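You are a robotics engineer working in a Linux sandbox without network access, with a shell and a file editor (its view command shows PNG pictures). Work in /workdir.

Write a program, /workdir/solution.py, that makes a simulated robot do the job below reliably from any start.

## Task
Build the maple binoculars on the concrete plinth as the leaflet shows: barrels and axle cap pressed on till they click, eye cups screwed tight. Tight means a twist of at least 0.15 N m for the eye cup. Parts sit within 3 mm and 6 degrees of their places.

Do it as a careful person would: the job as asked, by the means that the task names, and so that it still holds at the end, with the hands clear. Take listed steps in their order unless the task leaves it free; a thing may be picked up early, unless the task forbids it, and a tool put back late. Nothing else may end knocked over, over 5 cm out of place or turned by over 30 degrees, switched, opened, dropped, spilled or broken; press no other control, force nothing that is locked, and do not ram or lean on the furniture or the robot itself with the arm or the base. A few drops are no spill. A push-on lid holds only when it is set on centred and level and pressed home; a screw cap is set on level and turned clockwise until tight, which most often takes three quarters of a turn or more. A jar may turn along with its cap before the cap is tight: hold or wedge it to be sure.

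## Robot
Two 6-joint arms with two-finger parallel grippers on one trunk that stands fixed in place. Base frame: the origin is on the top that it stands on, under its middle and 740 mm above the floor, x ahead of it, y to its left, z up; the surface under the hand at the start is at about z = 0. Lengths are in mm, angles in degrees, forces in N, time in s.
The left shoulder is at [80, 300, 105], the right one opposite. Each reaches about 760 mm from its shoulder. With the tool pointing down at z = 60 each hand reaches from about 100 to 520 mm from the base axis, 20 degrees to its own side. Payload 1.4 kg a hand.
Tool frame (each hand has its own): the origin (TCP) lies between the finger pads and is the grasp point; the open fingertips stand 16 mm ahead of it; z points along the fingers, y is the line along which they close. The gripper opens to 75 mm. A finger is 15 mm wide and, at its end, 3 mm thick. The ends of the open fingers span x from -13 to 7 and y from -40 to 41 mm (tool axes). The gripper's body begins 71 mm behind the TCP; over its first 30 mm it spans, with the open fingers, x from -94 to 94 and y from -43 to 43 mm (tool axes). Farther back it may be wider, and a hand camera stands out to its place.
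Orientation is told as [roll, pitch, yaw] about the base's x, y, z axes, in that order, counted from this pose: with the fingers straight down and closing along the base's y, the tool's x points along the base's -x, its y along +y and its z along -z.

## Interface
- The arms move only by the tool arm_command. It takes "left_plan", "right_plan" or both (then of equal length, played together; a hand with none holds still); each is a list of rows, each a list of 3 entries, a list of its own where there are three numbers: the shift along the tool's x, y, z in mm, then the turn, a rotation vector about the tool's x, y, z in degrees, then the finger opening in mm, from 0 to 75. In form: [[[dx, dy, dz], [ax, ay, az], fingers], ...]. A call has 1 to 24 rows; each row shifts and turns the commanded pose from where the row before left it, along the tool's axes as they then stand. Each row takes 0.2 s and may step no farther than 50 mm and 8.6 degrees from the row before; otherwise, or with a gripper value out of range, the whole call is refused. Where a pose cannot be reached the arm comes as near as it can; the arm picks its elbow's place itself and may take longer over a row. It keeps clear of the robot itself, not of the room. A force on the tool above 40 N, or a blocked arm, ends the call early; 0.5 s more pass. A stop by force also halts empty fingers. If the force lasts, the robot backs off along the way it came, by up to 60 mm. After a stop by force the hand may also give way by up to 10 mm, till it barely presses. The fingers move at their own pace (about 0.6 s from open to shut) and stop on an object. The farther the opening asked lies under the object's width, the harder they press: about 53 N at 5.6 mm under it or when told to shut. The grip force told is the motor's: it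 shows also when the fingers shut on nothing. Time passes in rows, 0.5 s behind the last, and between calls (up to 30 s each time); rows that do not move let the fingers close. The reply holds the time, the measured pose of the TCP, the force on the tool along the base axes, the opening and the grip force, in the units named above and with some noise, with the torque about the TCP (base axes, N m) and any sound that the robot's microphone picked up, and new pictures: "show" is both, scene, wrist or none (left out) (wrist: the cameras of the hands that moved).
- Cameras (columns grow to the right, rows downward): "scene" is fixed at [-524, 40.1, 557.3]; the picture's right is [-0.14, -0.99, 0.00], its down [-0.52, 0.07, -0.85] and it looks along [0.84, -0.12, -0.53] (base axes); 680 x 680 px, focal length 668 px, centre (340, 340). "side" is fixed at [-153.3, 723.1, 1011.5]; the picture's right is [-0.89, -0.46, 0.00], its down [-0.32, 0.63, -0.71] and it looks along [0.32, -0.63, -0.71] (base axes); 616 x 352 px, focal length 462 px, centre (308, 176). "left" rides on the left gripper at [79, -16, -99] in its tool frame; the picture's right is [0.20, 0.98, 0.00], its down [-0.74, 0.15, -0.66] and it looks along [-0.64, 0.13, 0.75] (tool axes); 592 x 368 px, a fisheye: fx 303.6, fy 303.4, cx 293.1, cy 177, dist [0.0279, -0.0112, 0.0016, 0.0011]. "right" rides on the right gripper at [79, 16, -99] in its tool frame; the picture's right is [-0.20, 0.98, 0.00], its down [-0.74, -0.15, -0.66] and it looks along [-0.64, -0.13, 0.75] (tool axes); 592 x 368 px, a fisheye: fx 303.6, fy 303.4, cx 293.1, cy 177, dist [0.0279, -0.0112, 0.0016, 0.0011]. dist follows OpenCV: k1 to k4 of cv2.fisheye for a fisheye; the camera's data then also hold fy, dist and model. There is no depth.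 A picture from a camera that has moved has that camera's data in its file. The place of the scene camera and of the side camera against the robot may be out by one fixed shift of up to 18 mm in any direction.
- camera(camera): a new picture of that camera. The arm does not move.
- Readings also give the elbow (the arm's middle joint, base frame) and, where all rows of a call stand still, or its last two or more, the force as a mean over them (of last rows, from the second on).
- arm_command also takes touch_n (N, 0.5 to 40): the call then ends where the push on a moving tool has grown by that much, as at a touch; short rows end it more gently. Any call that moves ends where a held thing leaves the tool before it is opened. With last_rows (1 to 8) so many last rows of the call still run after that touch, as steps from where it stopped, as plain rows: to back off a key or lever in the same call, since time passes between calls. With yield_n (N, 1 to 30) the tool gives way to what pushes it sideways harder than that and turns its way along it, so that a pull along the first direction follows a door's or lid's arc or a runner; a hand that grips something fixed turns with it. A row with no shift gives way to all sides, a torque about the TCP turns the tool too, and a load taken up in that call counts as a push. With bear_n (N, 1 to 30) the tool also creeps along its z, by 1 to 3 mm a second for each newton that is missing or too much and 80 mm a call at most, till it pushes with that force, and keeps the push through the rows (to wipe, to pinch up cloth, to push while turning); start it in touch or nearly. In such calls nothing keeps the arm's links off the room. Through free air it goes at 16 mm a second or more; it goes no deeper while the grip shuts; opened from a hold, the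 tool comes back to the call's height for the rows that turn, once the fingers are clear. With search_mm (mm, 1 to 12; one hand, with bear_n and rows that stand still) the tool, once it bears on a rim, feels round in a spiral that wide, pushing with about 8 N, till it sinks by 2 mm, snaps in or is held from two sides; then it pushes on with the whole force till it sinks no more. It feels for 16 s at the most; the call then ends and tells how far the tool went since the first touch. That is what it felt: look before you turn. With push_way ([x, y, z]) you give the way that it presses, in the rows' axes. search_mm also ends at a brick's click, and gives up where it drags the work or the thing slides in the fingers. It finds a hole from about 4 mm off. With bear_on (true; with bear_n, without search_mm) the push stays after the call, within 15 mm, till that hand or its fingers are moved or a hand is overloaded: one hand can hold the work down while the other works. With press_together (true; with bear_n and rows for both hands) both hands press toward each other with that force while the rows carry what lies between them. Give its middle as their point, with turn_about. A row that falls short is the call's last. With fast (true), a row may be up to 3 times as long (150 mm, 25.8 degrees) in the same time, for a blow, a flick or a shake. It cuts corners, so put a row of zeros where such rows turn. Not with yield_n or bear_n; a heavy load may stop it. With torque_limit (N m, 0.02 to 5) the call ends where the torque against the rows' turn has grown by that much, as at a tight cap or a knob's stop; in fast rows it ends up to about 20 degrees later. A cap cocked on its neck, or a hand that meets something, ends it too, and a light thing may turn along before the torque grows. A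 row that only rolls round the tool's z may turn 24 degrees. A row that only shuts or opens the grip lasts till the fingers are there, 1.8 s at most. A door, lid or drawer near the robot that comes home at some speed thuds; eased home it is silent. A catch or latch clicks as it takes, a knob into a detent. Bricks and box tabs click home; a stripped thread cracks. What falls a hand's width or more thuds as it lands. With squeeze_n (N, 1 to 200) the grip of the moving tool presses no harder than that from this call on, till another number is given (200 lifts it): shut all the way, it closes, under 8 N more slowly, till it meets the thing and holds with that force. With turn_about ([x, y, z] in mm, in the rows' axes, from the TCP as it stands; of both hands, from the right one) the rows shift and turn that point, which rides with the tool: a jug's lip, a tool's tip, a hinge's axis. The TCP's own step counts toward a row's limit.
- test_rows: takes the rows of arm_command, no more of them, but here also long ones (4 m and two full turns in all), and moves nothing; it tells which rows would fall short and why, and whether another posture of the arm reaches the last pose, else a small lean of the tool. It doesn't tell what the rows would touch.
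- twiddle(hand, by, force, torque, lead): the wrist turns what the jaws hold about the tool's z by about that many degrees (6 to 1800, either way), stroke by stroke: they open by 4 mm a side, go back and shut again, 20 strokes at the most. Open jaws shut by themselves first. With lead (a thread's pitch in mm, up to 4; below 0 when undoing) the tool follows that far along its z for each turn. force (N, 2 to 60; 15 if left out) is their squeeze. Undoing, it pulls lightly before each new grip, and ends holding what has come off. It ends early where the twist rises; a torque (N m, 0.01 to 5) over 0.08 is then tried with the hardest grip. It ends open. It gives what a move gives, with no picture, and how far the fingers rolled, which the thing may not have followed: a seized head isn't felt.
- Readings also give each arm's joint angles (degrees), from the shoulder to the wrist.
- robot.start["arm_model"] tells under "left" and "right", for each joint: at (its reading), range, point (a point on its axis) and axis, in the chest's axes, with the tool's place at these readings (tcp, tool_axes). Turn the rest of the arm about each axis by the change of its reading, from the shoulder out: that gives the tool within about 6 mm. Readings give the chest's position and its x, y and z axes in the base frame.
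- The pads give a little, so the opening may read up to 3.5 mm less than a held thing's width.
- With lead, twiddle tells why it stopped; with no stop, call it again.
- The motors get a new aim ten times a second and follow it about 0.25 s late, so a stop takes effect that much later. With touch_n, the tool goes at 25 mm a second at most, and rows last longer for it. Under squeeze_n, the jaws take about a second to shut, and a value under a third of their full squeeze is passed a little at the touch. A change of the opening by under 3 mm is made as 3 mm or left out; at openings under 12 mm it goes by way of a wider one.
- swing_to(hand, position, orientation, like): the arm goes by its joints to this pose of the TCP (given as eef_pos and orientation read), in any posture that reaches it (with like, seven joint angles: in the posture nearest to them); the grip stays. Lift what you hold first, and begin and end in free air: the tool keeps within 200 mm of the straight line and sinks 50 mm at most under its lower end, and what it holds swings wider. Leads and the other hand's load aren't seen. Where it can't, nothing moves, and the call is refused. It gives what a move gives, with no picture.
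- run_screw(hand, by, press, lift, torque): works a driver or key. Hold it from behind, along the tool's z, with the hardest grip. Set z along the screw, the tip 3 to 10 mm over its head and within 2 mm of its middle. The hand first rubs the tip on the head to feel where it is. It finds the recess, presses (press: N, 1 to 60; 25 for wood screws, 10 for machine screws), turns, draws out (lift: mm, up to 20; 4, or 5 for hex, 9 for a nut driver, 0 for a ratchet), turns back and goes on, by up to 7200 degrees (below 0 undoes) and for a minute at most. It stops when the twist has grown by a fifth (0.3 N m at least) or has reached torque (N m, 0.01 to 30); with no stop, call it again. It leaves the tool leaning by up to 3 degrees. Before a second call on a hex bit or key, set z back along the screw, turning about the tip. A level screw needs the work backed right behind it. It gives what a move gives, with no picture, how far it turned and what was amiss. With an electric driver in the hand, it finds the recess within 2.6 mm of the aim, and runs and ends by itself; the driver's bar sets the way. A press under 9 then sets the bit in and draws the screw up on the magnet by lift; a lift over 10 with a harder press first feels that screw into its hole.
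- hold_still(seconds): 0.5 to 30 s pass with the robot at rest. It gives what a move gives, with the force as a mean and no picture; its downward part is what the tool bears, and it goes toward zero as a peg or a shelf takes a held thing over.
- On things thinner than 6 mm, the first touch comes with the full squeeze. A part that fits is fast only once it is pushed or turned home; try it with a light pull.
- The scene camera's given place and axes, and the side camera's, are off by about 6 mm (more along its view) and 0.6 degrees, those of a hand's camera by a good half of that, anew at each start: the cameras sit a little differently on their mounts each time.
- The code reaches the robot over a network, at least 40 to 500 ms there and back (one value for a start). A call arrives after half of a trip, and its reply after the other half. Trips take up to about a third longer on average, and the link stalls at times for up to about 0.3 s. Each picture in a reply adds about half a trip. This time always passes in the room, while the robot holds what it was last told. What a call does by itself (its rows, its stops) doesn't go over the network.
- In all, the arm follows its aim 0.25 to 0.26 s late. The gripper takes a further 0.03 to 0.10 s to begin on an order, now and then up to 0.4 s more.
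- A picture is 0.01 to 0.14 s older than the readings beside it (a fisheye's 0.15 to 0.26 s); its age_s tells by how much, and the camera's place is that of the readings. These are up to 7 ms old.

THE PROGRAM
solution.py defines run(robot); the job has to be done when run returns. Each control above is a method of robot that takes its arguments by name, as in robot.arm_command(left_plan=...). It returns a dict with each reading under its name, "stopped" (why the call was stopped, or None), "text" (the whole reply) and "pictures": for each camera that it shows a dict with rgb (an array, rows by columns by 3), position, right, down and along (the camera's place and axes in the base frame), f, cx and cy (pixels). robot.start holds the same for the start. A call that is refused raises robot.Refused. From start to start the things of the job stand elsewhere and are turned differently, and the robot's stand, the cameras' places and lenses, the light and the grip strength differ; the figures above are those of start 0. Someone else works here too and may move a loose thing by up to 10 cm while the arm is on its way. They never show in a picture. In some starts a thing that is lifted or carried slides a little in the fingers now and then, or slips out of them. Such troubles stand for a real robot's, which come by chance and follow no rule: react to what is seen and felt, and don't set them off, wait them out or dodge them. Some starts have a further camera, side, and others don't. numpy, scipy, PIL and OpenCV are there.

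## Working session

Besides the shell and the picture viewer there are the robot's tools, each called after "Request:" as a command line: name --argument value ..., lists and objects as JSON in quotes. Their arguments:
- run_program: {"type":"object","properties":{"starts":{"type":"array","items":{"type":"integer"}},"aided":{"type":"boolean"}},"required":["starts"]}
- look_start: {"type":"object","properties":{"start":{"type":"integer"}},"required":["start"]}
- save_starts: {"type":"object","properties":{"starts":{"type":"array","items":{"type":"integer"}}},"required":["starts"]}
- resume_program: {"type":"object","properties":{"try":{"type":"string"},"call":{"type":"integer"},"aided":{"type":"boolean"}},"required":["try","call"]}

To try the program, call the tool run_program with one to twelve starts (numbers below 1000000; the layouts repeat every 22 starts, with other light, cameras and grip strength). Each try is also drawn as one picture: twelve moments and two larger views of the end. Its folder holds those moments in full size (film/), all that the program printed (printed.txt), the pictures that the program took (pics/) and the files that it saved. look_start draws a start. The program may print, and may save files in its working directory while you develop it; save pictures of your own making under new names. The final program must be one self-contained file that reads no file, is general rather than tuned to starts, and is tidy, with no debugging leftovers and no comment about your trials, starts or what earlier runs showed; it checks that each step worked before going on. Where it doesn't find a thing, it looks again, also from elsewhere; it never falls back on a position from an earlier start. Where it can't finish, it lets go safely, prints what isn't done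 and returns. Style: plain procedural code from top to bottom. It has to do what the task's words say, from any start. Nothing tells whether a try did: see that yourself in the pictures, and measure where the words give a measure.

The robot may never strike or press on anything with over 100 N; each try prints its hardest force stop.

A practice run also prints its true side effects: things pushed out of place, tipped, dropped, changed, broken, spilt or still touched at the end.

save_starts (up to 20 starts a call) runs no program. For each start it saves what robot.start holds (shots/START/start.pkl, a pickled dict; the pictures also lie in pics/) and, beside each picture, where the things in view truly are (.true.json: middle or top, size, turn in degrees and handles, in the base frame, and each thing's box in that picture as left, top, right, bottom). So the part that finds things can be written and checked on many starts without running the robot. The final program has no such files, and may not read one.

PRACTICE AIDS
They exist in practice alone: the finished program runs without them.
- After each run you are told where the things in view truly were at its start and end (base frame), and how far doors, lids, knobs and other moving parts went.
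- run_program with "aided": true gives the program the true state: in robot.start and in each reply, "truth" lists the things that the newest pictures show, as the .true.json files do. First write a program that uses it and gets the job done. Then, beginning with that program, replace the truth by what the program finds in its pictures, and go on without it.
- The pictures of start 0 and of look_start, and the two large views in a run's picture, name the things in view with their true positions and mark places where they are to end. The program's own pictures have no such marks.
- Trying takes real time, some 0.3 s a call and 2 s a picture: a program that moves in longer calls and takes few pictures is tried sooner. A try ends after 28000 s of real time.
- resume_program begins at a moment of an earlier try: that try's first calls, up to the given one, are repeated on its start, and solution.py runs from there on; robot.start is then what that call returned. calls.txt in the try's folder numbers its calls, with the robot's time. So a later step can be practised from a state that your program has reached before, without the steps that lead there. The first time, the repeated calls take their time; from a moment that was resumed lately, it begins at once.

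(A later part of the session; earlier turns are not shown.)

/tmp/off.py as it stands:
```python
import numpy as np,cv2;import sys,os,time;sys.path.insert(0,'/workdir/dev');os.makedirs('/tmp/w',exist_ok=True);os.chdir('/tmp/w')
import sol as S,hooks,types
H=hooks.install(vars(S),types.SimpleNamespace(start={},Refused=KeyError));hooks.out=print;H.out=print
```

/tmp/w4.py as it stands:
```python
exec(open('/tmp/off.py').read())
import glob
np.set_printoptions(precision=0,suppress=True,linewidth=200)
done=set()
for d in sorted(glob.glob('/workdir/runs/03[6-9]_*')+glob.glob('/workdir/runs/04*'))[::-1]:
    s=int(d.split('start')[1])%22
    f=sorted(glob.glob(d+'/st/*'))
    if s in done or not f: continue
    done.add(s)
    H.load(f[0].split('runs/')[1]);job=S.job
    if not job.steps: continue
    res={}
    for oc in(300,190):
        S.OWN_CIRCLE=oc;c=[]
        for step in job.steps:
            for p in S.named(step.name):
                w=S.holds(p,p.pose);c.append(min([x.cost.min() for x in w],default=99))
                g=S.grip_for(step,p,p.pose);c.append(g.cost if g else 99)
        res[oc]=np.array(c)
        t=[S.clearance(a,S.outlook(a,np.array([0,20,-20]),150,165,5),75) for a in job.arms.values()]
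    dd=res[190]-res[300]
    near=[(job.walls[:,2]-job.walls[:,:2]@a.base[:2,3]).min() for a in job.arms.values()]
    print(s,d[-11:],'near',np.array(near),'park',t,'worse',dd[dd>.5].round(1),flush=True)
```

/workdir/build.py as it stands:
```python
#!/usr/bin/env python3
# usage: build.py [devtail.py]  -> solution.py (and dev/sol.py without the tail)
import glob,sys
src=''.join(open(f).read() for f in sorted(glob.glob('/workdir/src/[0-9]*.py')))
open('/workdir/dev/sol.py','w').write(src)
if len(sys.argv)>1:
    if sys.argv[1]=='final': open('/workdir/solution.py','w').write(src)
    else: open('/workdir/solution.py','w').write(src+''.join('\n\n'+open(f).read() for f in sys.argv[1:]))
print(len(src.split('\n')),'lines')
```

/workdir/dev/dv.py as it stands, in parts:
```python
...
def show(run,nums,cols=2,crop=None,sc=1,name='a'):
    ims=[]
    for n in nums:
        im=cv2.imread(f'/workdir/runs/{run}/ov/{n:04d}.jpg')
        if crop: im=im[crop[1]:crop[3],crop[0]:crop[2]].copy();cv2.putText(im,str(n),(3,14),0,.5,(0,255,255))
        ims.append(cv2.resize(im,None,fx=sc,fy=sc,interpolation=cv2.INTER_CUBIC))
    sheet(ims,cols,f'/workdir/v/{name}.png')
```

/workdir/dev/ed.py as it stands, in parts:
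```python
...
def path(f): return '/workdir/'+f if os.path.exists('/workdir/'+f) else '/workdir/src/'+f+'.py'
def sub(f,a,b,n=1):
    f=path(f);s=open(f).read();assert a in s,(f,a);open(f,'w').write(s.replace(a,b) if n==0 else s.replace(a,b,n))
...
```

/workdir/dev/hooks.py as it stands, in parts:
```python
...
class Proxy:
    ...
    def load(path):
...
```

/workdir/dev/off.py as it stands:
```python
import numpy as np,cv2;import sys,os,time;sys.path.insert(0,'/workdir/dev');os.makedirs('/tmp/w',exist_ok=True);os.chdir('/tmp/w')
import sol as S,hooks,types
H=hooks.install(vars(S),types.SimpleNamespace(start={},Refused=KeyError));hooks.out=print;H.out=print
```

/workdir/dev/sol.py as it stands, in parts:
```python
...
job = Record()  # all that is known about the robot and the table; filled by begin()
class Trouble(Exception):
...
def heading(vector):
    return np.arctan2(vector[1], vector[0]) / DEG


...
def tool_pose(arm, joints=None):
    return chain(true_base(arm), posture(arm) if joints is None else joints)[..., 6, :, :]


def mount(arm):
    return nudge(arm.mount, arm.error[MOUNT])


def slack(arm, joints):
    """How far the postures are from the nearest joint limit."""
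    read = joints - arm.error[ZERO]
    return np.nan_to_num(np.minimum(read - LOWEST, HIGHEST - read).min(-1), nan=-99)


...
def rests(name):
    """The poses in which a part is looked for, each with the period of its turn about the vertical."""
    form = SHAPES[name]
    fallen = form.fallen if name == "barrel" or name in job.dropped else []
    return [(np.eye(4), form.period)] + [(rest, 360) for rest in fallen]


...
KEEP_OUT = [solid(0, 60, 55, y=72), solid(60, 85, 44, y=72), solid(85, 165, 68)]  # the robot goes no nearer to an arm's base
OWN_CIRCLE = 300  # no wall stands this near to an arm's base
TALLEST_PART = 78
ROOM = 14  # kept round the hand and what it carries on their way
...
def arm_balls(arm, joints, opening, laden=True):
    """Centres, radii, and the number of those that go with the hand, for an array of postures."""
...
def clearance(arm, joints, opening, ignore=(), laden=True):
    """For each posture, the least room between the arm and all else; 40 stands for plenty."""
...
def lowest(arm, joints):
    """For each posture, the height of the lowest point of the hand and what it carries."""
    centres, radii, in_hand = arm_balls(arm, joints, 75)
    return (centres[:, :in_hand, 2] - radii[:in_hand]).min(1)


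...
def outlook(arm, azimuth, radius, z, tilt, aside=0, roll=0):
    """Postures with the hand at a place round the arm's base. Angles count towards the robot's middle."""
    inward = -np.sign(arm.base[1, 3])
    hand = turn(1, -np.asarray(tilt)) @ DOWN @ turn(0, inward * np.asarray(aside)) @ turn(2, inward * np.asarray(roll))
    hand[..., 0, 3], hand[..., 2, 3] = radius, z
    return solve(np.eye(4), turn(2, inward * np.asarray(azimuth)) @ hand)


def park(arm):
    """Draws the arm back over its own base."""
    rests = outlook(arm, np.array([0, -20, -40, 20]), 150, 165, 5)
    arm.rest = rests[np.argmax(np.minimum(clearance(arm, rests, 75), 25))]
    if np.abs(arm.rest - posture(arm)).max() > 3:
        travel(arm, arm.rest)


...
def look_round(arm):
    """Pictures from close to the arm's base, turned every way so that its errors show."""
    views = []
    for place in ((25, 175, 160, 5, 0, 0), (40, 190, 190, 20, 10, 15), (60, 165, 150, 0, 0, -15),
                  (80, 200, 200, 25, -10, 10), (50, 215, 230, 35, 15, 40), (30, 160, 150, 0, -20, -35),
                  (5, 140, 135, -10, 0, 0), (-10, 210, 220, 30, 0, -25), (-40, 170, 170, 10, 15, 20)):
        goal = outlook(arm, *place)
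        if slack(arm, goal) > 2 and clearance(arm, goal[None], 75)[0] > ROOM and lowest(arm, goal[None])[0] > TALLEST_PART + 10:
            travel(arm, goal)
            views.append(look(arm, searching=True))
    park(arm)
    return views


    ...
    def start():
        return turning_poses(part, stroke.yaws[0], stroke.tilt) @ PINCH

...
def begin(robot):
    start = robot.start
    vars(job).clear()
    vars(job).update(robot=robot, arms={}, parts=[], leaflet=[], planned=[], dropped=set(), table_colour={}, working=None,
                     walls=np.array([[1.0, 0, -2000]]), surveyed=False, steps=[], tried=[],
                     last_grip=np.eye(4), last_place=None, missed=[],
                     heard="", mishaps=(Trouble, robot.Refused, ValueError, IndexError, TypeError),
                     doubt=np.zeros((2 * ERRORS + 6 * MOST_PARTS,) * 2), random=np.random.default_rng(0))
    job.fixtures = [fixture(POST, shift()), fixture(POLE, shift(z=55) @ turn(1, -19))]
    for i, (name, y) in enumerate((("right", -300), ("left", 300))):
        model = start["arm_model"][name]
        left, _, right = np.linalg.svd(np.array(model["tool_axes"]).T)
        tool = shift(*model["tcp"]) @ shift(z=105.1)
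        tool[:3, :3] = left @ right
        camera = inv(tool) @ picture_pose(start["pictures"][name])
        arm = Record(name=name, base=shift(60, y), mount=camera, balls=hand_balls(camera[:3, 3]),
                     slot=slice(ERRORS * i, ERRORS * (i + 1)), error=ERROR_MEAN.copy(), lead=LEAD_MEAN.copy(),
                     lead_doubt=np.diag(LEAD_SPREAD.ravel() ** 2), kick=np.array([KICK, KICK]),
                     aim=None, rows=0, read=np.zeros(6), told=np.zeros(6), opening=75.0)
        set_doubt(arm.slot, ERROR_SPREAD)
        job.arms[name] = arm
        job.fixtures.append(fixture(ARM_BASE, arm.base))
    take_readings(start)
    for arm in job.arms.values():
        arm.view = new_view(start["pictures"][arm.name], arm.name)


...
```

```bash
cd /workdir; cat > /tmp/w5.py <<'E'
import sys,os;sys.path.insert(0,'/workdir/dev')
import sol as S,pickle,numpy as np,cv2,types
np.set_printoptions(precision=0,suppress=True,linewidth=200)
st=pickle.load(open(f'/workdir/shots/7/start.pkl','rb'))
S.begin(types.SimpleNamespace(start=st,Refused=KeyError));job=S.job
for a in job.arms.values(): a.rest=S.outlook(a, 0, 150, 165, 5)
job.walls=np.array([[1,0,2000.]])
for pl in [(0,150,165,5,0,0),(40,190,190,20,10,15),(80,200,200,25,-10,10),(50,215,230,35,15,40),(-10,210,220,30,0,-25),(-40,170,170,10,15,20),(20,165,170,10,-15,-30),(5,210,220,30,0,-10),(0,170,170,10,15,55),(0,170,170,10,-15,55),(5,180,180,15,-15,60),(5,180,180,15,-20,45),(0,190,200,20,0,60),(20,160,160,10,-15,-30),(50,205,215,30,15,40)]:
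  for a in job.arms.values():
    q=S.outlook(a,*pl);c,r,n=S.arm_balls(a,q[None],75);c=c[0]-a.base[:3,3];sg=np.sign(a.base[1,3])
    cam=S.tool_pose(a,q)@S.mount(a);out=c[:,1]*sg+r
    print(pl,a.name[0],q,'rad %.0f'%(np.hypot(*c[:,:2].T)+r).max(),'out %.0f at x %.0f'%(out.max(),c[out.argmax(),0]),'slack %.0f low %.0f clr %.0f'%(S.slack(a,q),S.lowest(a,q[None])[0],S.clearance(a,q[None],75)[0]),'cam az %.0f down %.0f'%(-sg*S.heading(cam[:,2]),np.degrees(np.arcsin(-cam[2,2]))),cam[:3,3]-a.base[:3,3])
E
python3 /tmp/w5.py
```

```text
(0, 150, 165, 5, 0, 0) r [  0. -21. 112.  84.  -0.   0.] rad 277 out 66 at x 215 slack 4 low 149 clr 32 cam az -11 down 44 [ 64.  16. 256.]
(0, 150, 165, 5, 0, 0) l [  0. -21. 112.  84.  -0.   0.] rad 277 out 66 at x 215 slack 4 low 149 clr 31 cam az -11 down 44 [ 63. -17. 256.]
(40, 190, 190, 20, 10, 15) r [ 46. -24. 108.  77.  12.  21.] rad 269 out 123 at x -61 slack 11 low 170 clr 40 cam az 12 down 27 [ 37.  99. 251.]
(40, 190, 190, 20, 10, 15) l [-46. -24. 108.  77. -12. -21.] rad 269 out 123 at x -61 slack 11 low 170 clr 40 cam az 12 down 27 [  36. -100.  251.]
(80, 200, 200, 25, -10, 10) r [ 68. -25. 108.  74. -15.  -1.] rad 268 out 143 at x -34 slack 14 low 174 clr 40 cam az 73 down 27 [  5.  91. 261.]
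(80, 200, 200, 25, -10, 10) l [-68. -25. 108.  74.  15.   1.] rad 268 out 143 at x -34 slack 14 low 174 clr 40 cam az 73 down 27 [  3. -90. 261.]
(50, 215, 230, 35, 15, 40) r [ 56. -31. 107.  71.  18.  45.] rad 265 out 157 at x -65 slack 17 low 206 clr 40 cam az 4 down 15 [ 18. 154. 266.]
(50, 215, 230, 35, 15, 40) l [-56. -31. 107.  71. -18. -45.] rad 265 out 157 at x -65 slack 17 low 206 clr 40 cam az 4 down 15 [  17. -155.  266.]
(-10, 210, 220, 30, 0, -25) r [ -3. -28. 106.  72.   3. -19.] rad 266 out 92 at x 193 slack 16 low 195 clr 40 cam az -1 down 19 [ 89. -35. 267.]
(-10, 210, 220, 30, 0, -25) l [  3. -28. 106.  72.  -3.  19.] rad 266 out 92 at x 193 slack 16 low 195 clr 40 cam az -1 down 19 [ 88.  34. 266.]
(-40, 170, 170, 10, 15, 20) r [-31. -20. 110.  82.  16.  29.] rad 282 out 188 at x 131 slack 6 low 146 clr 40 cam az -79 down 32 [110.  -7. 241.]
(-40, 170, 170, 10, 15, 20) l [ 31. -20. 110.  82. -16. -29.] rad 282 out 188 at x 131 slack 6 low 146 clr 40 cam az -79 down 32 [111.   6. 241.]
(20, 165, 170, 10, -15, -30) r [ 13. -22. 111.  83. -16. -37.] rad 272 out 78 at x -77 slack 5 low 148 clr 40 cam az 48 down 34 [ 88. -21. 244.]
(20, 165, 170, 10, -15, -30) l [-13. -22. 111.  83.  16.  37.] rad 272 out 78 at x -77 slack 5 low 148 clr 40 cam az 48 down 34 [ 87.  21. 244.]
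(5, 210, 220, 30, 0, -10) r [  8. -27. 105.  72.   1.  -8.] rad 264 out 73 at x -99 slack 16 low 200 clr 40 cam az 4 down 19 [ 92.  10. 266.]
(5, 210, 220, 30, 0, -10) l [ -8. -27. 105.  72.  -1.   8.] rad 264 out 73 at x -99 slack 16 low 200 clr 40 cam az 4 down 19 [ 91. -11. 265.]
(0, 170, 170, 10, 15, 55) r [  3. -24. 112.  83.  15.  58.] rad 263 out 84 at x 160 slack 5 low 153 clr 40 cam az -65 down 31 [125.  96. 240.]
(0, 170, 170, 10, 15, 55) l [ -3. -24. 112.  83. -15. -58.] rad 263 out 84 at x 160 slack 5 low 153 clr 40 cam az -65 down 31 [126. -97. 240.]
(0, 170, 170, 10, -15, 55) r [-25. -19. 113.  83. -18.  29.] rad 284 out 141 at x 223 slack 5 low 143 clr 40 cam az -43 down 56 [119.  45. 277.]
(0, 170, 170, 10, -15, 55) l [ 25. -19. 113.  83.  18. -29.] rad 284 out 141 at x 223 slack 5 low 143 clr 40 cam az -43 down 56 [119. -46. 277.]
(5, 180, 180, 15, -15, 60) r [-21. -21. 113.  82. -20.  33.] rad 278 out 125 at x 224 slack 6 low 151 clr 40 cam az -38 down 54 [121.  58. 284.]
(5, 180, 180, 15, -15, 60) l [ 21. -21. 113.  82.  20. -33.] rad 278 out 125 at x 224 slack 6 low 151 clr 40 cam az -38 down 54 [122. -59. 285.]
(5, 180, 180, 15, -20, 45) r [-22. -18. 111.  83. -24.  17.] rad 291 out 131 at x 235 slack 5 low 149 clr 40 cam az -19 down 51 [105.  38. 280.]
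(5, 180, 180, 15, -20, 45) l [ 22. -18. 111.  83.  24. -17.] rad 291 out 131 at x 235 slack 5 low 149 clr 40 cam az -19 down 51 [105. -39. 280.]
(0, 190, 200, 20, 0, 60) r [-14. -27. 109.  79.  -5.  47.] rad 259 out 107 at x 162 slack 9 low 172 clr 40 cam az -54 down 40 [132.  75. 284.]
(0, 190, 200, 20, 0, 60) l [ 14. -27. 109.  79.   5. -47.] rad 259 out 107 at x 162 slack 9 low 172 clr 40 cam az -54 down 40 [133. -76. 284.]
(20, 160, 160, 10, -15, -30) r [ 13. -24. 114.  81. -16. -38.] rad 267 out 79 at x -84 slack 7 low 138 clr 40 cam az 48 down 34 [ 84. -23. 234.]
(20, 160, 160, 10, -15, -30) l [-13. -24. 114.  81.  16.  38.] rad 267 out 79 at x -84 slack 7 low 138 clr 40 cam az 48 down 34 [ 82.  23. 234.]
(50, 205, 215, 30, 15, 40) r [ 56. -30. 108.  73.  18.  45.] rad 263 out 153 at x -63 slack 15 low 193 clr 40 cam az 3 down 18 [ 14. 149. 259.]
(50, 205, 215, 30, 15, 40) l [-56. -30. 108.  73. -18. -45.] rad 263 out 153 at x -63 slack 15 low 193 clr 40 cam az 3 down 18 [  13. -150.  259.]
```

```bash
cd /workdir; cp -r src /tmp/src_bak10; cat dev/ed.py; python3 - <<'E'
import sys;sys.path.insert(0,'dev')
from ed import *
sub('5_move','OWN_CIRCLE = 300  # no wall stands this near to an arm\'s base','OWN_CIRCLE = 165  # the room that an arm needs round its base, also beyond the table\'s edge\nFIRST_WALLS = np.array([[1.0, 0, 370], [0, 1, 465], [0, -1, 465]])  # normal and distance; they hold till the table is mapped')
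sub('9_run','walls=np.array([[1.0, 0, -2000]])','walls=FIRST_WALLS')
sub('6_survey','''    for place in ((25, 175, 160, 5, 0, 0), (40, 190, 190, 20, 10, 15), (60, 165, 150, 0, 0, -15),
                  (80, 200, 200, 25, -10, 10), (50, 215, 230, 35, 15, 40), (30, 160, 150, 0, -20, -35),
                  (5, 140, 135, -10, 0, 0), (-10, 210, 220, 30, 0, -25), (-40, 170, 170, 10, 15, 20)):
        goal = outlook(arm, *place)
        if slack(arm, goal) > 2 and clearance(arm, goal[None], 75)[0] > ROOM and lowest(arm, goal[None])[0] > TALLEST_PART + 10:
''','''    for place in ((40, 190, 190, 20, 10, 15), (80, 200, 200, 25, -10, 10), (35, 215, 230, 35, 15, 40),
                  (20, 165, 170, 10, -15, -30), (-5, 210, 220, 30, 0, -20), (0, 170, 170, 10, 15, 55)):
        goal = outlook(arm, *place)
        if slack(arm, goal) > 2 and clearance(arm, goal[None], 75)[0] > 5:
''')
sub('6_survey','"""Pictures from close to the arm\'s base, turned every way so that its errors show."""','"""Pictures from close to the arm\'s base, turned every way so that its errors show. A wall may stand on its outer side."""')
sub('6_survey','np.array([0, -20, -40, 20]), 150, 165, 5)\n    arm.rest = rests[np.argmax(np.minimum(clearance(arm, rests, 75), 25))]','np.array([0, 20, -20, -40]), 150, 165, 5)\n    arm.rest = rests[np.argmax(np.minimum(clearance(arm, rests, 75), 20))]')
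E
./build.py; sed -i 's/(300,190)/(300,165)/; s/res\[190\]/res[165]/' /tmp/w4.py; python3 /tmp/w4.py 2>&1 | tail -30; cat dev/t8.py
```

```text
import os
def path(f): return '/workdir/'+f if os.path.exists('/workdir/'+f) else '/workdir/src/'+f+'.py'
def sub(f,a,b,n=1):
    f=path(f);s=open(f).read();assert a in s,(f,a);open(f,'w').write(s.replace(a,b) if n==0 else s.replace(a,b,n))
def cut(f,a,b,new):
    f=path(f);s=open(f).read();i=s.index(a);j=s.index(b,i+1) if b else len(s);open(f,'w').write(s[:i]+new+s[j:])
2584 lines
9 041_start53 near [422. 225.] park [array([31., 31., 31.]), array([31., 31., 31.])] worse []
8 041_start52 near [522.  93.] park [array([31., 31., 31.]), array([ 31.,  31., -15.])] worse []
7 041_start51 near [143. 509.] park [array([30., 30.,  5.]), array([31., 31., 31.])] worse []
6 041_start50 near [591. 215.] park [array([29., 29., 29.]), array([29., 29., 27.])] worse []
5 041_start49 near [567. 231.] park [array([31., 31., 31.]), array([30., 30., 30.])] worse []
4 041_start48 near [583. 223.] park [array([32., 32., 32.]), array([31., 31., 31.])] worse []
3 041_start47 near [591. 215.] park [array([29., 29., 29.]), array([29., 29., 29.])] worse []
2 041_start46 near [583. 223.] park [array([31., 31., 31.]), array([31., 31., 31.])] worse []
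1 041_start45 near [504. 223.] park [array([29., 29., 29.]), array([30., 30., 30.])] worse []
0 041_start44 near [519. 283.] park [array([30., 30., 30.]), array([30., 30., 30.])] worse []
21 040_start65 near [591. 215.] park [array([30., 30., 30.]), array([31., 31., 30.])] worse []
19 040_start63 near [583. 223.] park [array([30., 30., 30.]), array([30., 30., 30.])] worse []
14 040_start58 near [583. 223.] park [array([29., 29., 29.]), array([30., 30., 30.])] worse []
13 040_start57 near [551. 247.] park [array([29., 29., 29.]), array([30., 30., 30.])] worse []
12 040_start56 near [591. 223.] park [array([31., 31., 31.]), array([31., 31., 31.])] worse []
18 039_start40 near [415. 235.] park [array([32., 32., 32.]), array([32., 32., 32.])] worse []
17 039_start39 near [583. 223.] park [array([31., 31., 31.]), array([30., 30., 30.])] worse []
15 039_start37 near [519. 286.] park [array([32., 32., 32.]), array([30., 30., 30.])] worse []
10 039_start32 near [522. 110.] park [array([31., 31., 31.]), array([ 31.,  31., -19.])] worse []
20 039_start20 near [583. 215.] park [array([31., 31., 31.]), array([31., 31., 31.])] worse []
16 038_start38 near [520. 115.] park [array([30., 30., 30.]), array([ 30.,  28., -18.])] worse []
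11 038_start33 near [591. 223.] park [array([31., 31., 31.]), array([30., 30., 26.])] worse []
def run(robot):
    import sys,time;sys.path.insert(0,'/workdir/dev');import hooks
    g=globals();H=hooks.install(g,robot);H.max_calls=560;H.budget=25
    seed=int(abs(sum(robot.start['right_joint angles']))*1000+np.asarray(robot.start['pictures']['right']['rgb']).sum())%2**31;R=np.random.default_rng(seed)
    seen={}
    f_look=g['look']
    def look3(arm,*a,**k):
        v=f_look(arm,*a,**k);now={}
        for t in H.P.truth or []: now.setdefault(t['name'],[]).append((tuple(int(c) for c in t['centre']),t.get('tilt',0)))
        for n,l in now.items(): seen.setdefault(n,set()).update(l)
        return v
    g['look']=look3
    def upright(step):
        lying=[p for p in loose(step) if lies(p.pose)]
        if step.name in lacking(): job.missed=[];raise Trouble('lacking')
        if lying and not move_nearer(step,lying[0]): raise Trouble('no way')
        return not lying
    try:
        begin(H.P);survey();job.steps=leaflet_steps(named("plinth")[0])
        for number in list(R.permutation([6,7]))+list(R.permutation([0,15,16,12,1,2,9,13,10,8])):
            step=job.steps[number]
            try:
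                grip=cheapest(grip_for(step,p,p.pose) for p in loose(step))
                if not grip: H.say('SKIP',step.name);continue
                pick(grip);arm,part=grip.arm,grip.part
                for k in range(300):
                    a=R.uniform(0,6.28);ang=R.uniform(0,25);w=world_pose(part);step6=np.r_[0,0,0,ang*np.cos(a),ang*np.sin(a),0];goal=nudge(w,step6)
                    if number in(6,7):
                        ang=R.uniform(55,75);side=R.choice([-1,1])*R.uniform(75,105)
                        goal=shift(*w[:2,3]+R.normal(size=2)*k/6,R.uniform(20,70))@turn(2,R.uniform(0,360))@tipped(part.form,ang,side)
                    q=solve(true_base(arm),goal@inv(in_hand(part)))
                    if slack(arm,q)>4 and clearance(arm,q[None],arm.width)[0]>15: break
                else: H.say('NOTILT')
                if k<299: travel(arm,q)
                w=world_pose(part);set_fingers(arm,min(arm.width+8,75));set_fingers(arm,0);seen.clear()
                H.say('DROP',step.name,w[:3,3],'slant %.0f'%slant(w));lose(part,w[:3,3]);leave(arm)
                find_lost();print('DROPPED',step.name,'z%.0f s%.0f'%(w[2,3],slant(w)),'->',[(x[0][2],x[1]) for x in seen.get(step.name,[])],'mine',['%.0f'%slant(p.pose) for p in loose(step)])
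                if any(lies(p.pose) for p in loose(step)) or step.name in lacking():
                    if step.name in lacking(): find_lost()
                    if step.name in lacking(): print('LOST',step.name);continue
                    persist(upright,step);seen.clear();look(job.working);print('  UP',[(x[0][2],x[1]) for x in seen.get(step.name,[])])
            except Trouble as e:
                print('trouble',e);free_hand()
                if lacking() and lacking()!=job.missed: find_lost()
    except hooks.Budget as e: print(e)
    except Exception: hooks.out(hooks.traceback.format_exc());print(hooks.traceback.format_exc()[-160:])
    H.snap('end');H.finish()
```

```bash
cd /workdir; for s in 44 45 46 47 48 49 50 51 52 53; do echo "== $s"; grep -E "PRINT" runs/041_start$s/log.txt | cut -c1-200; done
```

```text
== 44
[149] PRINT DROPPED bridge z69 s66 -> [] mine []
[219] PRINT LOST bridge
[313] PRINT DROPPED prism housing z49 s57 -> [(39, 0), (39, 0)] mine ['0', '0']
[400] PRINT DROPPED long eyepiece z90 s14 -> [(11, 90)] mine ['89']
[400] PRINT Trying again: no way.
[402] PRINT Trying again: no way.
[403] PRINT Trying again: no way.
[404] PRINT Trying again: no way.
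[405] PRINT Trying again: no way.
[406] PRINT Trying again: no way.
[407] PRINT Trying again: no way.
[408] PRINT Trying again: no way.
[409] PRINT Trying again: no way.
[411] PRINT Trying again: no way.
[412] PRINT Trying again: no way.
[413] PRINT Trying again: no way.
[413] PRINT trouble too many tries have failed
[500] PRINT DROPPED lens z99 s3 -> [] mine ['0', '0']
[563] PRINT dev calls
== 45
[60] PRINT DROPPED prism housing z49 s67 -> [(39, 0), (39, 0)] mine ['0', '0']
[81] PRINT DROPPED bridge z67 s67 -> [] mine ['0']
[100] PRINT DROPPED prism housing z93 s17 -> [(39, 0), (22, 90)] mine ['0', '90']
[124] PRINT   UP [(39, 0), (39, 0)]
[144] PRINT DROPPED eye cup z101 s2 -> [(9, 180)] mine ['0', '0']
[163] PRINT DROPPED yoke z101 s19 -> [] mine ['0']
[183] PRINT DROPPED focus ring z97 s27 -> [(7, 180)] mine ['0']
[201] PRINT DROPPED lens hood z100 s20 -> [(17, 0), (17, 0)] mine ['0', '0']
[220] PRINT DROPPED lens z100 s20 -> [] mine ['0', '0']
[231] PRINT trouble the grip on the eye cup has failed
[255] PRINT DROPPED axle cap z100 s20 -> [] mine ['90']
[297] PRINT   UP []
[315] PRINT DROPPED lens hood z101 s15 -> [(17, 0), (17, 0)] mine ['0', '0']
[333] PRINT DROPPED long eyepiece z91 s8 -> [(11, 90)] mine ['90']
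[356] PRINT   UP [(13, 180)]
== 46
[64] PRINT DROPPED bridge z40 s62 -> [] mine ['92']
[86] PRINT   UP []
[108] PRINT DROPPED prism housing z57 s67 -> [(39, 0), (39, 0)] mine ['0', '0']
[126] PRINT DROPPED lens z98 s21 -> [] mine ['0', '0']
[143] PRINT DROPPED eye cup z100 s17 -> [(9, 0)] mine ['0', '0']
[160] PRINT DROPPED long eyepiece z91 s1 -> [(13, 0)] mine ['0']
[179] PRINT DROPPED lens hood z100 s4 -> [(17, 0), (17, 0)] mine ['0', '0']
[196] PRINT DROPPED focus ring z102 s15 -> [(7, 0)] mine ['0']
[212] PRINT DROPPED prism housing z99 s12 -> [(22, 90), (39, 0)] mine ['0', '90']
[224] PRINT Trying again: the right arm was stopped on its way.
[226] PRINT Trying again: the prism housing has slipped out.
[230] PRINT   UP [(39, 0), (39, 0)]
[338] PRINT DROPPED axle cap z90 s13 -> [] mine []
[427] PRINT LOST axle cap
[533] PRINT DROPPED lens hood z98 s10 -> [(17, 0), (17, 0)] mine ['0', '0']
[561] PRINT dev calls
== 47
[70] PRINT DROPPED bridge z93 s64 -> [] mine ['0']
[91] PRINT DROPPED prism housing z87 s62 -> [(39, 0), (22, 90)] mine ['0', '89']
[135] PRINT   UP [(39, 0), (39, 0)]
[155] PRINT DROPPED lens hood z101 s15 -> [(17, 0), (17, 0)] mine ['0', '0']
[173] PRINT DROPPED lens z91 s1 -> [] mine ['0', '90']
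[200] PRINT   UP []
[220] PRINT DROPPED prism housing z95 s9 -> [(39, 0), (22, 90)] mine ['0', '91']
[243] PRINT   UP [(39, 0), (39, 0)]
[263] PRINT DROPPED lens hood z96 s20 -> [(17, 0), (17, 0)] mine ['0', '0']
[280] PRINT DROPPED long eyepiece z92 s14 -> [(11, 90)] mine ['90']
[301] PRINT   UP [(13, 0)]
[319] PRINT DROPPED eye cup z98 s1 -> [(9, 0)] mine ['0', '0']
[340] PRINT DROPPED axle cap z100 s6 -> [] mine ['0']
[363] PRINT DROPPED focus ring z51 s7 -> [(13, 90)] mine ['90']
[381] PRINT Trying again: the hand does not get round the focus ring.
[401] PRINT Trying again: the hand does not get round the focus ring.
[436] PRINT   UP [(7, 180)]
[507] PRINT DROPPED eye cup z100 s14 -> [(15, 155)] mine ['0', '82']
[511] PRINT Trying again: the eye cup is not where it was.
[555] PRINT Trying again: the eye cup is not where it was.
[561] PRINT dev calls
== 48
[55] PRINT DROPPED prism housing z85 s56 -> [(39, 0), (39, 0)] mine ['0', '0']
[78] PRINT DROPPED bridge z80 s74 -> [] mine ['0']
[96] PRINT DROPPED lens hood z97 s8 -> [(17, 0), (28, 90)] mine ['0', '91']
[118] PRINT   UP [(17, 0), (17, 0)]
[138] PRINT DROPPED axle cap z91 s8 -> [] mine ['90']
[141] PRINT Trying again: the axle cap is not where it was.
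[145] PRINT Trying again: the axle cap is not where it was.
[150] PRINT Trying again: the axle cap is not where it was.
[176] PRINT Trying again: the axle cap is not where it was.
[200] PRINT   UP []
[220] PRINT DROPPED long eyepiece z88 s16 -> [(13, 0)] mine ['0']
[223] PRINT trouble the prism housing is not where it was
[247] PRINT DROPPED eye cup z100 s10 -> [(9, 0)] mine ['0', '0']
[266] PRINT DROPPED focus ring z88 s20 -> [(7, 0)] mine ['0']
[284] PRINT DROPPED lens z100 s9 -> [] mine ['0', '0']
[305] PRINT DROPPED lens hood z97 s11 -> [(17, 0), (17, 0)] mine ['0', '0']
[334] PRINT DROPPED eye cup z98 s10 -> [(13, 84)] mine ['0', '82']
[373] PRINT Trying again: the eye cup is not where it was.
[398] PRINT   UP [(9, 0)]
== 49
[61] PRINT DROPPED bridge z76 s60 -> [] mine ['0']
[82] PRINT DROPPED prism housing z57 s60 -> [(39, 0), (39, 0)] mine ['0', '0']
[100] PRINT DROPPED yoke z100 s23 -> [] mine ['0']
[118] PRINT DROPPED prism housing z98 s7 -> [(22, 90), (39, 0)] mine ['0', '91']
[127] PRINT Trying again: the prism housing is not where it was.
[131] PRINT Trying again: the prism housing is not where it was.
[191] PRINT   UP [(39, 0), (39, 0)]
[211] PRINT DROPPED focus ring z91 s4 -> [(7, 0)] mine ['0']
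[233] PRINT DROPPED lens hood z96 s16 -> [(17, 0), (17, 0)] mine ['0', '0']
[253] PRINT DROPPED lens z101 s2 -> [] mine ['0', '90']
[279] PRINT   UP []
[301] PRINT DROPPED eye cup z98 s7 -> [(9, 0)] mine ['0', '82']
[303] PRINT Trying again: the eye cup is not where it was.
[340] PRINT Trying again: the eye cup is not where it was.
[360] PRINT Trying again: the eye cup is not where it was.
[382] PRINT Trying again: the eye cup is not where it was.
[403] PRINT Trying again: the eye cup is not where it was.
[427] PRINT Trying again: the eye cup is not where it was.
[455] PRINT Trying again: the eye cup is not where it was.
[471] PRINT   UP [(9, 0)]
[488] PRINT DROPPED long eyepiece z88 s17 -> [(11, 90)] mine ['89']
[515] PRINT   UP [(13, 180)]
[533] PRINT DROPPED lens hood z97 s6 -> [(28, 90), (17, 0)] mine ['0', '91']
[555] PRINT   UP [(17, 0), (17, 0)]
[561] PRINT dev calls
== 50
[66] PRINT DROPPED prism housing z47 s69 -> [(22, 90), (39, 0)] mine ['0', '90']
[115] PRINT   UP [(39, 0), (39, 0)]
[140] PRINT DROPPED bridge z85 s66 -> [] mine ['0']
[161] PRINT DROPPED focus ring z101 s6 -> [(7, 180)] mine ['0']
[182] PRINT DROPPED axle cap z94 s3 -> [] mine ['0']
[202] PRINT DROPPED eye cup z101 s14 -> [(9, 0)] mine ['0', '83']
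[226] PRINT   UP [(9, 0)]
[246] PRINT DROPPED lens z96 s10 -> [] mine ['0', '0']
[265] PRINT DROPPED long eyepiece z93 s6 -> [(11, 90)] mine ['90']
[298] PRINT   UP [(13, 0)]
[318] PRINT DROPPED lens hood z98 s24 -> [(17, 0), (17, 0)] mine ['0', '0']
[337] PRINT DROPPED yoke z98 s20 -> [] mine ['0']
[414] PRINT DROPPED eye cup z99 s8 -> [(9, 0)] mine ['0', '82']
[420] PRINT Trying again: the eye cup is not where it was.
[465] PRINT Trying again: the eye cup is not where it was.
[540] PRINT Trying again: lacking.
[562] PRINT dev calls
== 51
[62] PRINT DROPPED bridge z77 s70 -> [] mine ['0']
[95] PRINT DROPPED prism housing z66 s59 -> [(39, 0), (30, 90)] mine ['0', '83']
[97] PRINT Trying again: the prism housing is not where it was.
[117] PRINT Trying again: the prism housing is not where it was.
[135] PRINT Trying again: the prism housing is not where it was.
[199] PRINT Trying again: lacking.
[241] PRINT Trying again: the prism housing is not where it was.
[268] PRINT Trying again: the prism housing is not where it was.
[309] PRINT Trying again: the prism housing is not where it was.
[346] PRINT Trying again: the prism housing is not where it was.
[412] PRINT Trying again: the prism housing is not where it was.
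[446] PRINT Trying again: the prism housing is not where it was.
[496] PRINT Trying again: the prism housing is not where it was.
[537] PRINT Trying again: the prism housing is not where it was.
[537] PRINT trouble too many tries have failed
[561] PRINT dev calls
== 52
[61] PRINT DROPPED prism housing z57 s70 -> [(22, 90), (39, 0)] mine ['0', '90']
[83] PRINT   UP [(39, 0), (39, 0)]
[105] PRINT DROPPED bridge z53 s56 -> [] mine ['0']
[127] PRINT DROPPED yoke z98 s22 -> [] mine ['0']
[145] PRINT DROPPED lens hood z98 s23 -> [(17, 0), (17, 0)] mine ['0', '0']
[256] PRINT DROPPED axle cap z101 s15 -> [] mine []
[359] PRINT LOST axle cap
[471] PRINT DROPPED eye cup z98 s1 -> [(9, 0), (9, 0)] mine ['0', '0']
[561] PRINT dev calls
== 53
[73] PRINT DROPPED bridge z71 s67 -> [] mine ['0']
[93] PRINT DROPPED prism housing z45 s56 -> [(39, 0), (39, 0)] mine ['0', '0']
[112] PRINT DROPPED yoke z100 s16 -> [] mine ['0']
[130] PRINT DROPPED prism housing z99 s4 -> [(39, 0), (39, 0)] mine ['0', '0']
[147] PRINT DROPPED lens hood z98 s15 -> [(17, 0), (17, 0)] mine ['0', '0']
[167] PRINT DROPPED eye cup z99 s4 -> [(9, 0)] mine ['0', '0']
[184] PRINT DROPPED eye cup z101 s0 -> [(9, 0)] mine ['0', '0']
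[218] PRINT DROPPED axle cap z100 s14 -> [] mine ['90']
[224] PRINT Trying again: the axle cap is not where it was.
[228] PRINT Trying again: the axle cap is not where it was.
[234] PRINT Trying again: the axle cap is not where it was.
[268] PRINT   UP []
[292] PRINT DROPPED focus ring z94 s2 -> [(7, 0)] mine ['0']
[312] PRINT DROPPED long eyepiece z88 s22 -> [(11, 90)] mine ['88']
[333] PRINT Trying again: the hand does not get round the long eyepiece.
[351] PRINT Trying again: the hand does not get round the long eyepiece.
[387] PRINT Trying again: the hand does not get round the long eyepiece.
[420] PRINT   UP [(13, 180)]
[439] PRINT DROPPED lens z95 s4 -> [] mine ['0', '0']
[464] PRINT DROPPED lens hood z102 s10 -> [(17, 0), (17, 0)] mine ['0', '0']
```

```bash
cd /workdir; grep -hE "PRINT" runs/03[5-9]_*/log.txt runs/040*/log.txt | grep -v "built" | sed 's/^\[[0-9]*\] *//' | sort | uniq -c | sort -rn | head -50; echo; grep -E "slipped out" runs/0[2-3]*/log.txt | cut -c1-120
```

```text
     17 PRINT Trying again: not found: short eyepiece.
     10 PRINT Trying again: the right arm was stopped on its way.
     10 PRINT Trying again: the prism housing is not to be found.
      8 PRINT prepared
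      8 PRINT Trying again: the short eyepiece is not where it was.
      8 PRINT Trying again: the axle cap is not where it was.
      7 PRINT Trying again: the grip on the eye cup has failed.
      6 PRINT dev calls
      6 PRINT Trying again: the prism housing has slipped out.
      6 PRINT Trying again: the dioptre ring has slipped out.
      6 PRINT Trying again: the bridge has slipped out.
      6 PRINT Trying again: the barrel has slipped out.
      6 PRINT Trying again: not found: eye cup.
      5 PRINT Trying again: the lens hood does not go on.
      5 PRINT Trying again: the bridge sticks on its way down.
      4 PRINT dev budget
      4 PRINT Trying again: the short eyepiece has slipped out.
      4 PRINT Trying again: the lens hood is not where it was.
      4 PRINT Trying again: the lens hood has slipped out.
      3 PRINT Trying again: the lens has slipped out.
      3 PRINT Trying again: the focus ring has slipped out.
      3 PRINT Trying again: the eye cup does not go on.
      3 PRINT Trying again: the barrel is not where it was.
      3 PRINT Trying again: the axle cap has slipped out.
      3 PRINT Trying again: index 0 is out of bounds for axis 0 with size 0.
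      2 PRINT Trying again: the yoke sticks on its way down.
      2 PRINT Trying again: the yoke is not where it was.
      2 PRINT Trying again: the short eyepiece is out of reach.
      2 PRINT Trying again: the prism housing is not where it was.
      2 PRINT Trying again: the long eyepiece is not where it was.
      2 PRINT Trying again: the long eyepiece has slipped out.
      2 PRINT Trying again: the long eyepiece does not go on.
      2 PRINT Trying again: the lens is not where it was.
      2 PRINT Trying again: the hand does not get round the barrel.
      2 PRINT Trying again: the eye cup has slipped out.
      2 PRINT Trying again: the eye cup has fallen off.
      2 PRINT Trying again: the bridge does not go on.
      1 PRINT Trying again: the yoke has slipped out.
      1 PRINT Trying again: the yoke does not go on.
      1 PRINT Trying again: the short eyepiece does not go on.
      1 PRINT Trying again: the right arm finds no free way.
      1 PRINT Trying again: the prism housing does not go on.
      1 PRINT Trying again: the long eyepiece sticks on its way down.
      1 PRINT Trying again: the left arm was stopped on its way.
      1 PRINT Trying again: the hand does not get round the axle cap.
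      1 PRINT Trying again: the focus ring has stuck above its seat.
      1 PRINT Trying again: the focus ring does not go on.
      1 PRINT Trying again: the eye cup is not where it was.
      1 PRINT Trying again: the axle cap has moved.
      1 PRINT Trying again: the axle cap does not go on.

runs/028_start9/log.txt:[253] PRINT Trying again: the barrel has slipped out.
runs/035_start27/log.txt:[81] PRINT Trying again: the barrel has slipped out.
runs/035_start27/log.txt:[97] PRINT Trying again: the barrel has slipped out.
runs/035_start34/log.txt:[143] PRINT Trying again: the eye cup has slipped out.
runs/038_start24/log.txt:[346] PRINT Trying again: the barrel has slipped out.
runs/038_start30/log.txt:[286] PRINT Trying again: the barrel has slipped out.
runs/038_start34/log.txt:[356] PRINT Trying again: the barrel has slipped out.
runs/039_start20/log.txt:[298] PRINT Trying again: the bridge has slipped out.
runs/039_start20/log.txt:[543] PRINT Trying again: the axle cap has slipped out.
runs/039_start21/log.txt:[900] PRINT Trying again: the axle cap has slipped out.
runs/039_start21/log.txt:[1048] PRINT Trying again: the short eyepiece has slipped out.
runs/039_start22/log.txt:[389] PRINT Trying again: the bridge has slipped out.
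runs/039_start22/log.txt:[655] PRINT Trying again: the dioptre ring has slipped out.
runs/039_start23/log.txt:[106] PRINT Trying again: the lens hood has slipped out.
runs/039_start23/log.txt:[589] PRINT Trying again: the dioptre ring has slipped out.
runs/039_start24/log.txt:[944] PRINT Trying again: the lens has slipped out.
runs/039_start24/log.txt:[1112] PRINT Trying again: the bridge has slipped out.
runs/039_start24/log.txt:[1195] PRINT Trying again: the prism housing has slipped out.
runs/039_start25/log.txt:[126] PRINT Trying again: the lens hood has slipped out.
runs/039_start25/log.txt:[145] PRINT Trying again: the lens hood has slipped out.
runs/039_start25/log.txt:[980] PRINT Trying again: the dioptre ring has slipped out.
runs/039_start27/log.txt:[602] PRINT Trying again: the dioptre ring has slipped out.
runs/039_start27/log.txt:[742] PRINT Trying again: the long eyepiece has slipped out.
runs/039_start31/log.txt:[539] PRINT Trying again: the yoke has slipped out.
runs/039_start31/log.txt:[1063] PRINT Trying again: the dioptre ring has slipped out.
runs/039_start32/log.txt:[537] PRINT Trying again: the focus ring has slipped out.
runs/039_start32/log.txt:[719] PRINT Trying again: the short eyepiece has slipped out.
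runs/039_start37/log.txt:[705] PRINT Trying again: the short eyepiece has slipped out.
runs/039_start37/log.txt:[906] PRINT Trying again: the eye cup has slipped out.
runs/039_start39/log.txt:[310] PRINT Trying again: the lens has slipped out.
runs/039_start39/log.txt:[555] PRINT Trying again: the prism housing has slipped out.
runs/039_start40/log.txt:[355] PRINT Trying again: the prism housing has slipped out.
runs/039_start40/log.txt:[810] PRINT Trying again: the long eyepiece has slipped out.
```

```bash
cd /workdir; cat /tmp/lost.py /tmp/a1.py /tmp/a3.py /tmp/v1.py /tmp/v2.py; f(){ grep -v "stops so far" runs/$1/log.txt | awk -F'[][]' -v a=$2 -v b=$3 '$2>=a && $2<=b' | cut -c1-220; }; f 041_start48 130 182; f 041_start49 116 135
```

```text
exec(open('/tmp/off.py').read())
from dv import *
import glob,pickle
def views(run,a,b):
    for f in sorted(glob.glob(f'/workdir/runs/{run}/ov/*.pkl')):
        n=int(f[-8:-4])
        if a<=n<=b: yield n,pickle.load(open(f,'rb'))
def restore(d):
    arm=S.job.arms[d['arm']]
    for k,a in S.job.arms.items(): a.error=d['errors'][k].copy()
    arm.strain=d['strain'];arm.width=d['width']
    S.job.parts[:]=[S.Record(**{**p,'form':S.SHAPES[p['name']],'holder':p['holder'] and S.job.arms[p['holder']]}) for p in d['parts']]
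    S.job.doubt=d['doubt'].astype(float)
    rgb=cv2.imdecode(d['png'],1);return S.new_view({**d['pic'],'rgb':rgb},arm.name),rgb
if __name__=='__main__':
    for run,a,b,name in (('039_start37',705,840,'short eyepiece'),('039_start21',1048,1490,'short eyepiece'),('039_start31',1419,1900,'eye cup'),('039_start24',20,860,'short eyepiece')):
        pos={}
        for n,d in views(run,a,b):
            for t in d['truth'] or []:
                if t['name']==name and t['centre'][2]<30: pos.setdefault(tuple(t['centre']),[]).append(n)
        print(run,{k:(len(v),v[:6]) for k,v in pos.items()})
    print(d['truth'][0])
exec(open('/tmp/lost.py').read().split("if __name__")[0])
H.load('040_start46/st/0473_pick')
rows=[]
for n,d in views('040_start46',486,1300):
    for t in d['truth'] or []:
        if t['name']=='prism housing' and t['centre'][2]<30 and abs(t['centre'][0]-298)<10:
            v,rgb=restore(d);S.place_camera(v)
            p=S.apply(S.inv(v.pose),np.array(t['centre'],float));u=S.project(v,p)
            if S.within(v,u,40): rows.append((np.linalg.norm(p),n,u,rgb))
rows.sort(key=lambda r:r[0]);ims=[]
for dist,n,u,rgb in rows[:60:5]:
    r=int(304*70/dist);im=np.pad(bright(rgb[...,::-1]),((200,200),(200,200),(0,0)));x,y=u.astype(int)+200
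    c=cv2.resize(im[y-r:y+r,x-r:x+r],(360,360),interpolation=cv2.INTER_CUBIC)[::-1,::-1].copy();cv2.putText(c,'%d d%.0f'%(n,dist),(3,14),0,.5,(0,255,255));ims.append(c)
sheet(ims,4,'/workdir/v/a.png')
exec(open('/tmp/lost.py').read().split("if __name__")[0])
H.load('040_start46/st/0473_pick');S.job.dropped.add('prism housing')
tp=S.try_part;rec=[]
def tp2(view,part,farthest=45):
    f=tp(view,part,farthest)
    if farthest==3 and f and part.name=='prism housing' and S.lies(part.pose): rec.append((abs(S.heading(part.pose[:,2]))>90,f.share,f.length))
    return f
S.try_part=tp2;ims=[];bad=0;tot=0
for n,d in views('040_start46',486,1300):
    v,rgb=restore(d);rec.clear();S.read_view(v)
    hs=[p for p in S.named('prism housing') if not p.built]
    tot+=bool(hs)
    if hs and abs(S.heading(hs[0].pose[:,2]))<90:
        bad+=1
        print(n,'right',[(round(s,2),round(l)) for r,s,l in rec if r],'wrong',[(round(s,2),round(l)) for r,s,l in rec if not r])
        u=S.project(v,S.apply(S.seen_pose(v,hs[0]),np.array([5,0,16.])));im=np.pad(overlay(S,v,rgb,2)[::-1,::-1],((200,200),(200,200),(0,0)));x,y=(2*u).astype(int)+200
        ims.append(im[y-170:y+170,x-170:x+170][::-1,::-1].copy())
print(bad,tot)
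if ims: sheet(ims[:8],4,'/workdir/v/a.png')
import sys;sys.path.insert(0,'/workdir/dev')
from dv import *
import glob
ims=[];run=sys.argv[1]
for n in sys.argv[2:]:
    im=cv2.imread(f'/workdir/runs/{run}/ov/{int(n):04d}.jpg');h,w=im.shape[:2]
    c=im[int(h*.25):int(h*.95),int(w*.28):int(w*.72)];c=cv2.resize(c,None,fx=1.25,fy=1.25);cv2.putText(c,str(n),(3,14),0,.5,(0,255,255));ims.append(c)
sheet(ims,3,'/workdir/v/a.png')
import sys;sys.path.insert(0,'/workdir/dev')
from dv import *
ims=[]
for a in sys.argv[1:]:
    if '_' in a: run=a;continue
    im=cv2.imread(f'/workdir/runs/{run}/ov/{int(a):04d}.jpg');h,w=im.shape[:2]
    c=im[int(h*.35):,int(w*.28):int(w*.72)].copy();cv2.putText(c,run[-2:]+' '+a,(3,14),0,.5,(0,255,255));ims.append(c)
sheet(ims,4,'/workdir/v/a.png')
    9 barrel [151.97  70.16  31.27] slant 100.9 yaw 139 
[130]  look r 18  pli0:98 bri3:89 cap16:91
[131] pick -> width 14.8 in hand off plan [-0.35 -0.4  -0.32  0.18 -0.24  0.08]
[135] DROP axle cap [ 483.42 -127.47   90.52] slant 8
[136] search ['axle cap']
[138]  look r 18  pli0:98
[138] PRINT DROPPED axle cap z91 s8 -> [] mine ['90']
[138] move_nearer axle cap
[138]  best_move -> None
[138]  best_push -> right cost 26 tip [-17.  10.   1.] track [ 56. -33.] q [ 21.  32.  88.  61.  -0. -82.] tilt 0
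[138]  push_along axle cap [ 452.14 -211.13]
[141]   look r 18  pli0:94
[141] PRINT Trying again: the axle cap is not where it was.
[142] move_nearer axle cap
[142]  best_move -> cost 19.0 onward 5.9
[142]  pick right axle cap16 at [ 451. -214.] slant 90 w 16 cost 19.0 tilt -4 q [11. 52. 57. 76. -1. 11.] -> [ 364. -552.    8.] slant 90 q [-48.  28.  96.  56.  -3. 103.]
[145]   look r 18  pli0:97
[145] PRINT Trying again: the axle cap is not where it was.
[147] move_nearer axle cap
[147]  best_move -> None
[147]  best_push -> right cost 29 tip [ 18. -32.   1.] track [-32.  56.] q [  14.   35.   83.   63.   -0. -102.] tilt 0
[147]  best_move -> None
[147]  best_push -> right cost 29 tip [ 18. -32.   1.] track [-32.  56.] q [  14.   35.   83.   63.   -0. -102.] tilt 0
[147]  best_move -> None
[147]  best_push -> right cost 29 tip [ 18. -32.   1.] track [-32.  56.] q [  14.   35.   83.   63.   -0. -102.] tilt 0
[147]  push_along axle cap [ 455.31 -208.62]
[150]   look r 18  pli0:97
[150] PRINT Trying again: the axle cap is not where it was.
[152] move_nearer axle cap
[152]  best_move -> cost 22.6 onward 8.4
[152]  pick right axle cap16 at [ 451. -214.] slant 90 w 16 cost 22.6 tilt 8 q [18. 40. 77. 58. 16.  8.] -> [ 332. -584.    8.] slant 90 q [-40.  20. 108.  36.  -3. -73.]
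[155]   look r 18  pli0:94
[157]   look r 18  pli0:95 cap16:54
[160]   settle 2 steps [ 0.39  0.02 -1.62  0.08 -0.09 -0.13] -> [ 0.11  0.02 -0.94  0.07 -0.08 -0.11] 0.9
[162]   look r 18  pli0:94 cup12:71 cap16:63
[163]  pick -> width 13.0 in hand off plan [ 0.21 -1.3   3.01 -1.06 -1.17 -2.39]
[166]  look r 18 HELD 59% step [ 0.14 -0.01  0.13  0.07 -1.39  1.02] pli0:83 cap16:60
[169]  look r 18 HELD 62% step [-0.07 -0.02 -0.15 -0.   -2.46  0.85] hoo14:86 cap16:62
[176]  look r 18  pli0:80
[176] PRINT Trying again: the axle cap is not where it was.
[177] move_nearer axle cap
[177]  best_move -> cost 14.7 onward 6.5
[177]  pick right axle cap16 at [ 341. -591.] slant 90 w 16 cost 14.7 tilt 26 q [-43.  20. 109.  27.   7.  12.] -> [ 324. -584.    4.] slant 28 q [-66.  35.  98.  52. -35.  82.]
[179]   look r 18  
[182]   look r 18  hoo14:95 cap16:85
    10 prism housing [121.36  92.71  -0.01] slant 0.0 yaw -107 
[116] search ['prism housing']
[118]  look r 18  pli0:94
[118] PRINT DROPPED prism housing z98 s7 -> [(22, 90), (39, 0)] mine ['0', '91']
[118] move_nearer prism housing
[118]  best_move -> cost 13.3 onward 3.9
[118]  pick left prism housing10 at [ 85. 127.] slant 91 w 8 cost 13.3 tilt 12 q [-67.   4. 130.  49.  33.  27.] -> [228. 136.  24.] slant 91 q [-51.  24. 106.  77.  21.  78.]
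[125]   look l 18  pli0:88 hou10:97
[127]   look l 18  hou10:92
[127] PRINT Trying again: the prism housing is not where it was.
[129] move_nearer prism housing
[129]  best_move -> None
[129]  best_push -> left cost 9 tip [-49.  44.  19.] track [ 56. -33.] q [-91. -20. 136.  64.   1. -79.] tilt 0
[129]  push_along prism housing [53.6  87.54]
[131]   look l 18  
[131] PRINT Trying again: the prism housing is not where it was.
[133] search ['prism housing']
[135]  look l 18  
[135] move_nearer prism housing
[135]  best_move -> None
[135]  best_push -> left cost 11 tip [-28.  22.  20.] track [ 33. -56.] q [-115.  -28.  140.   67.    1.   87.] tilt 0
[135]  push_along prism housing [ 58.   127.99]
```

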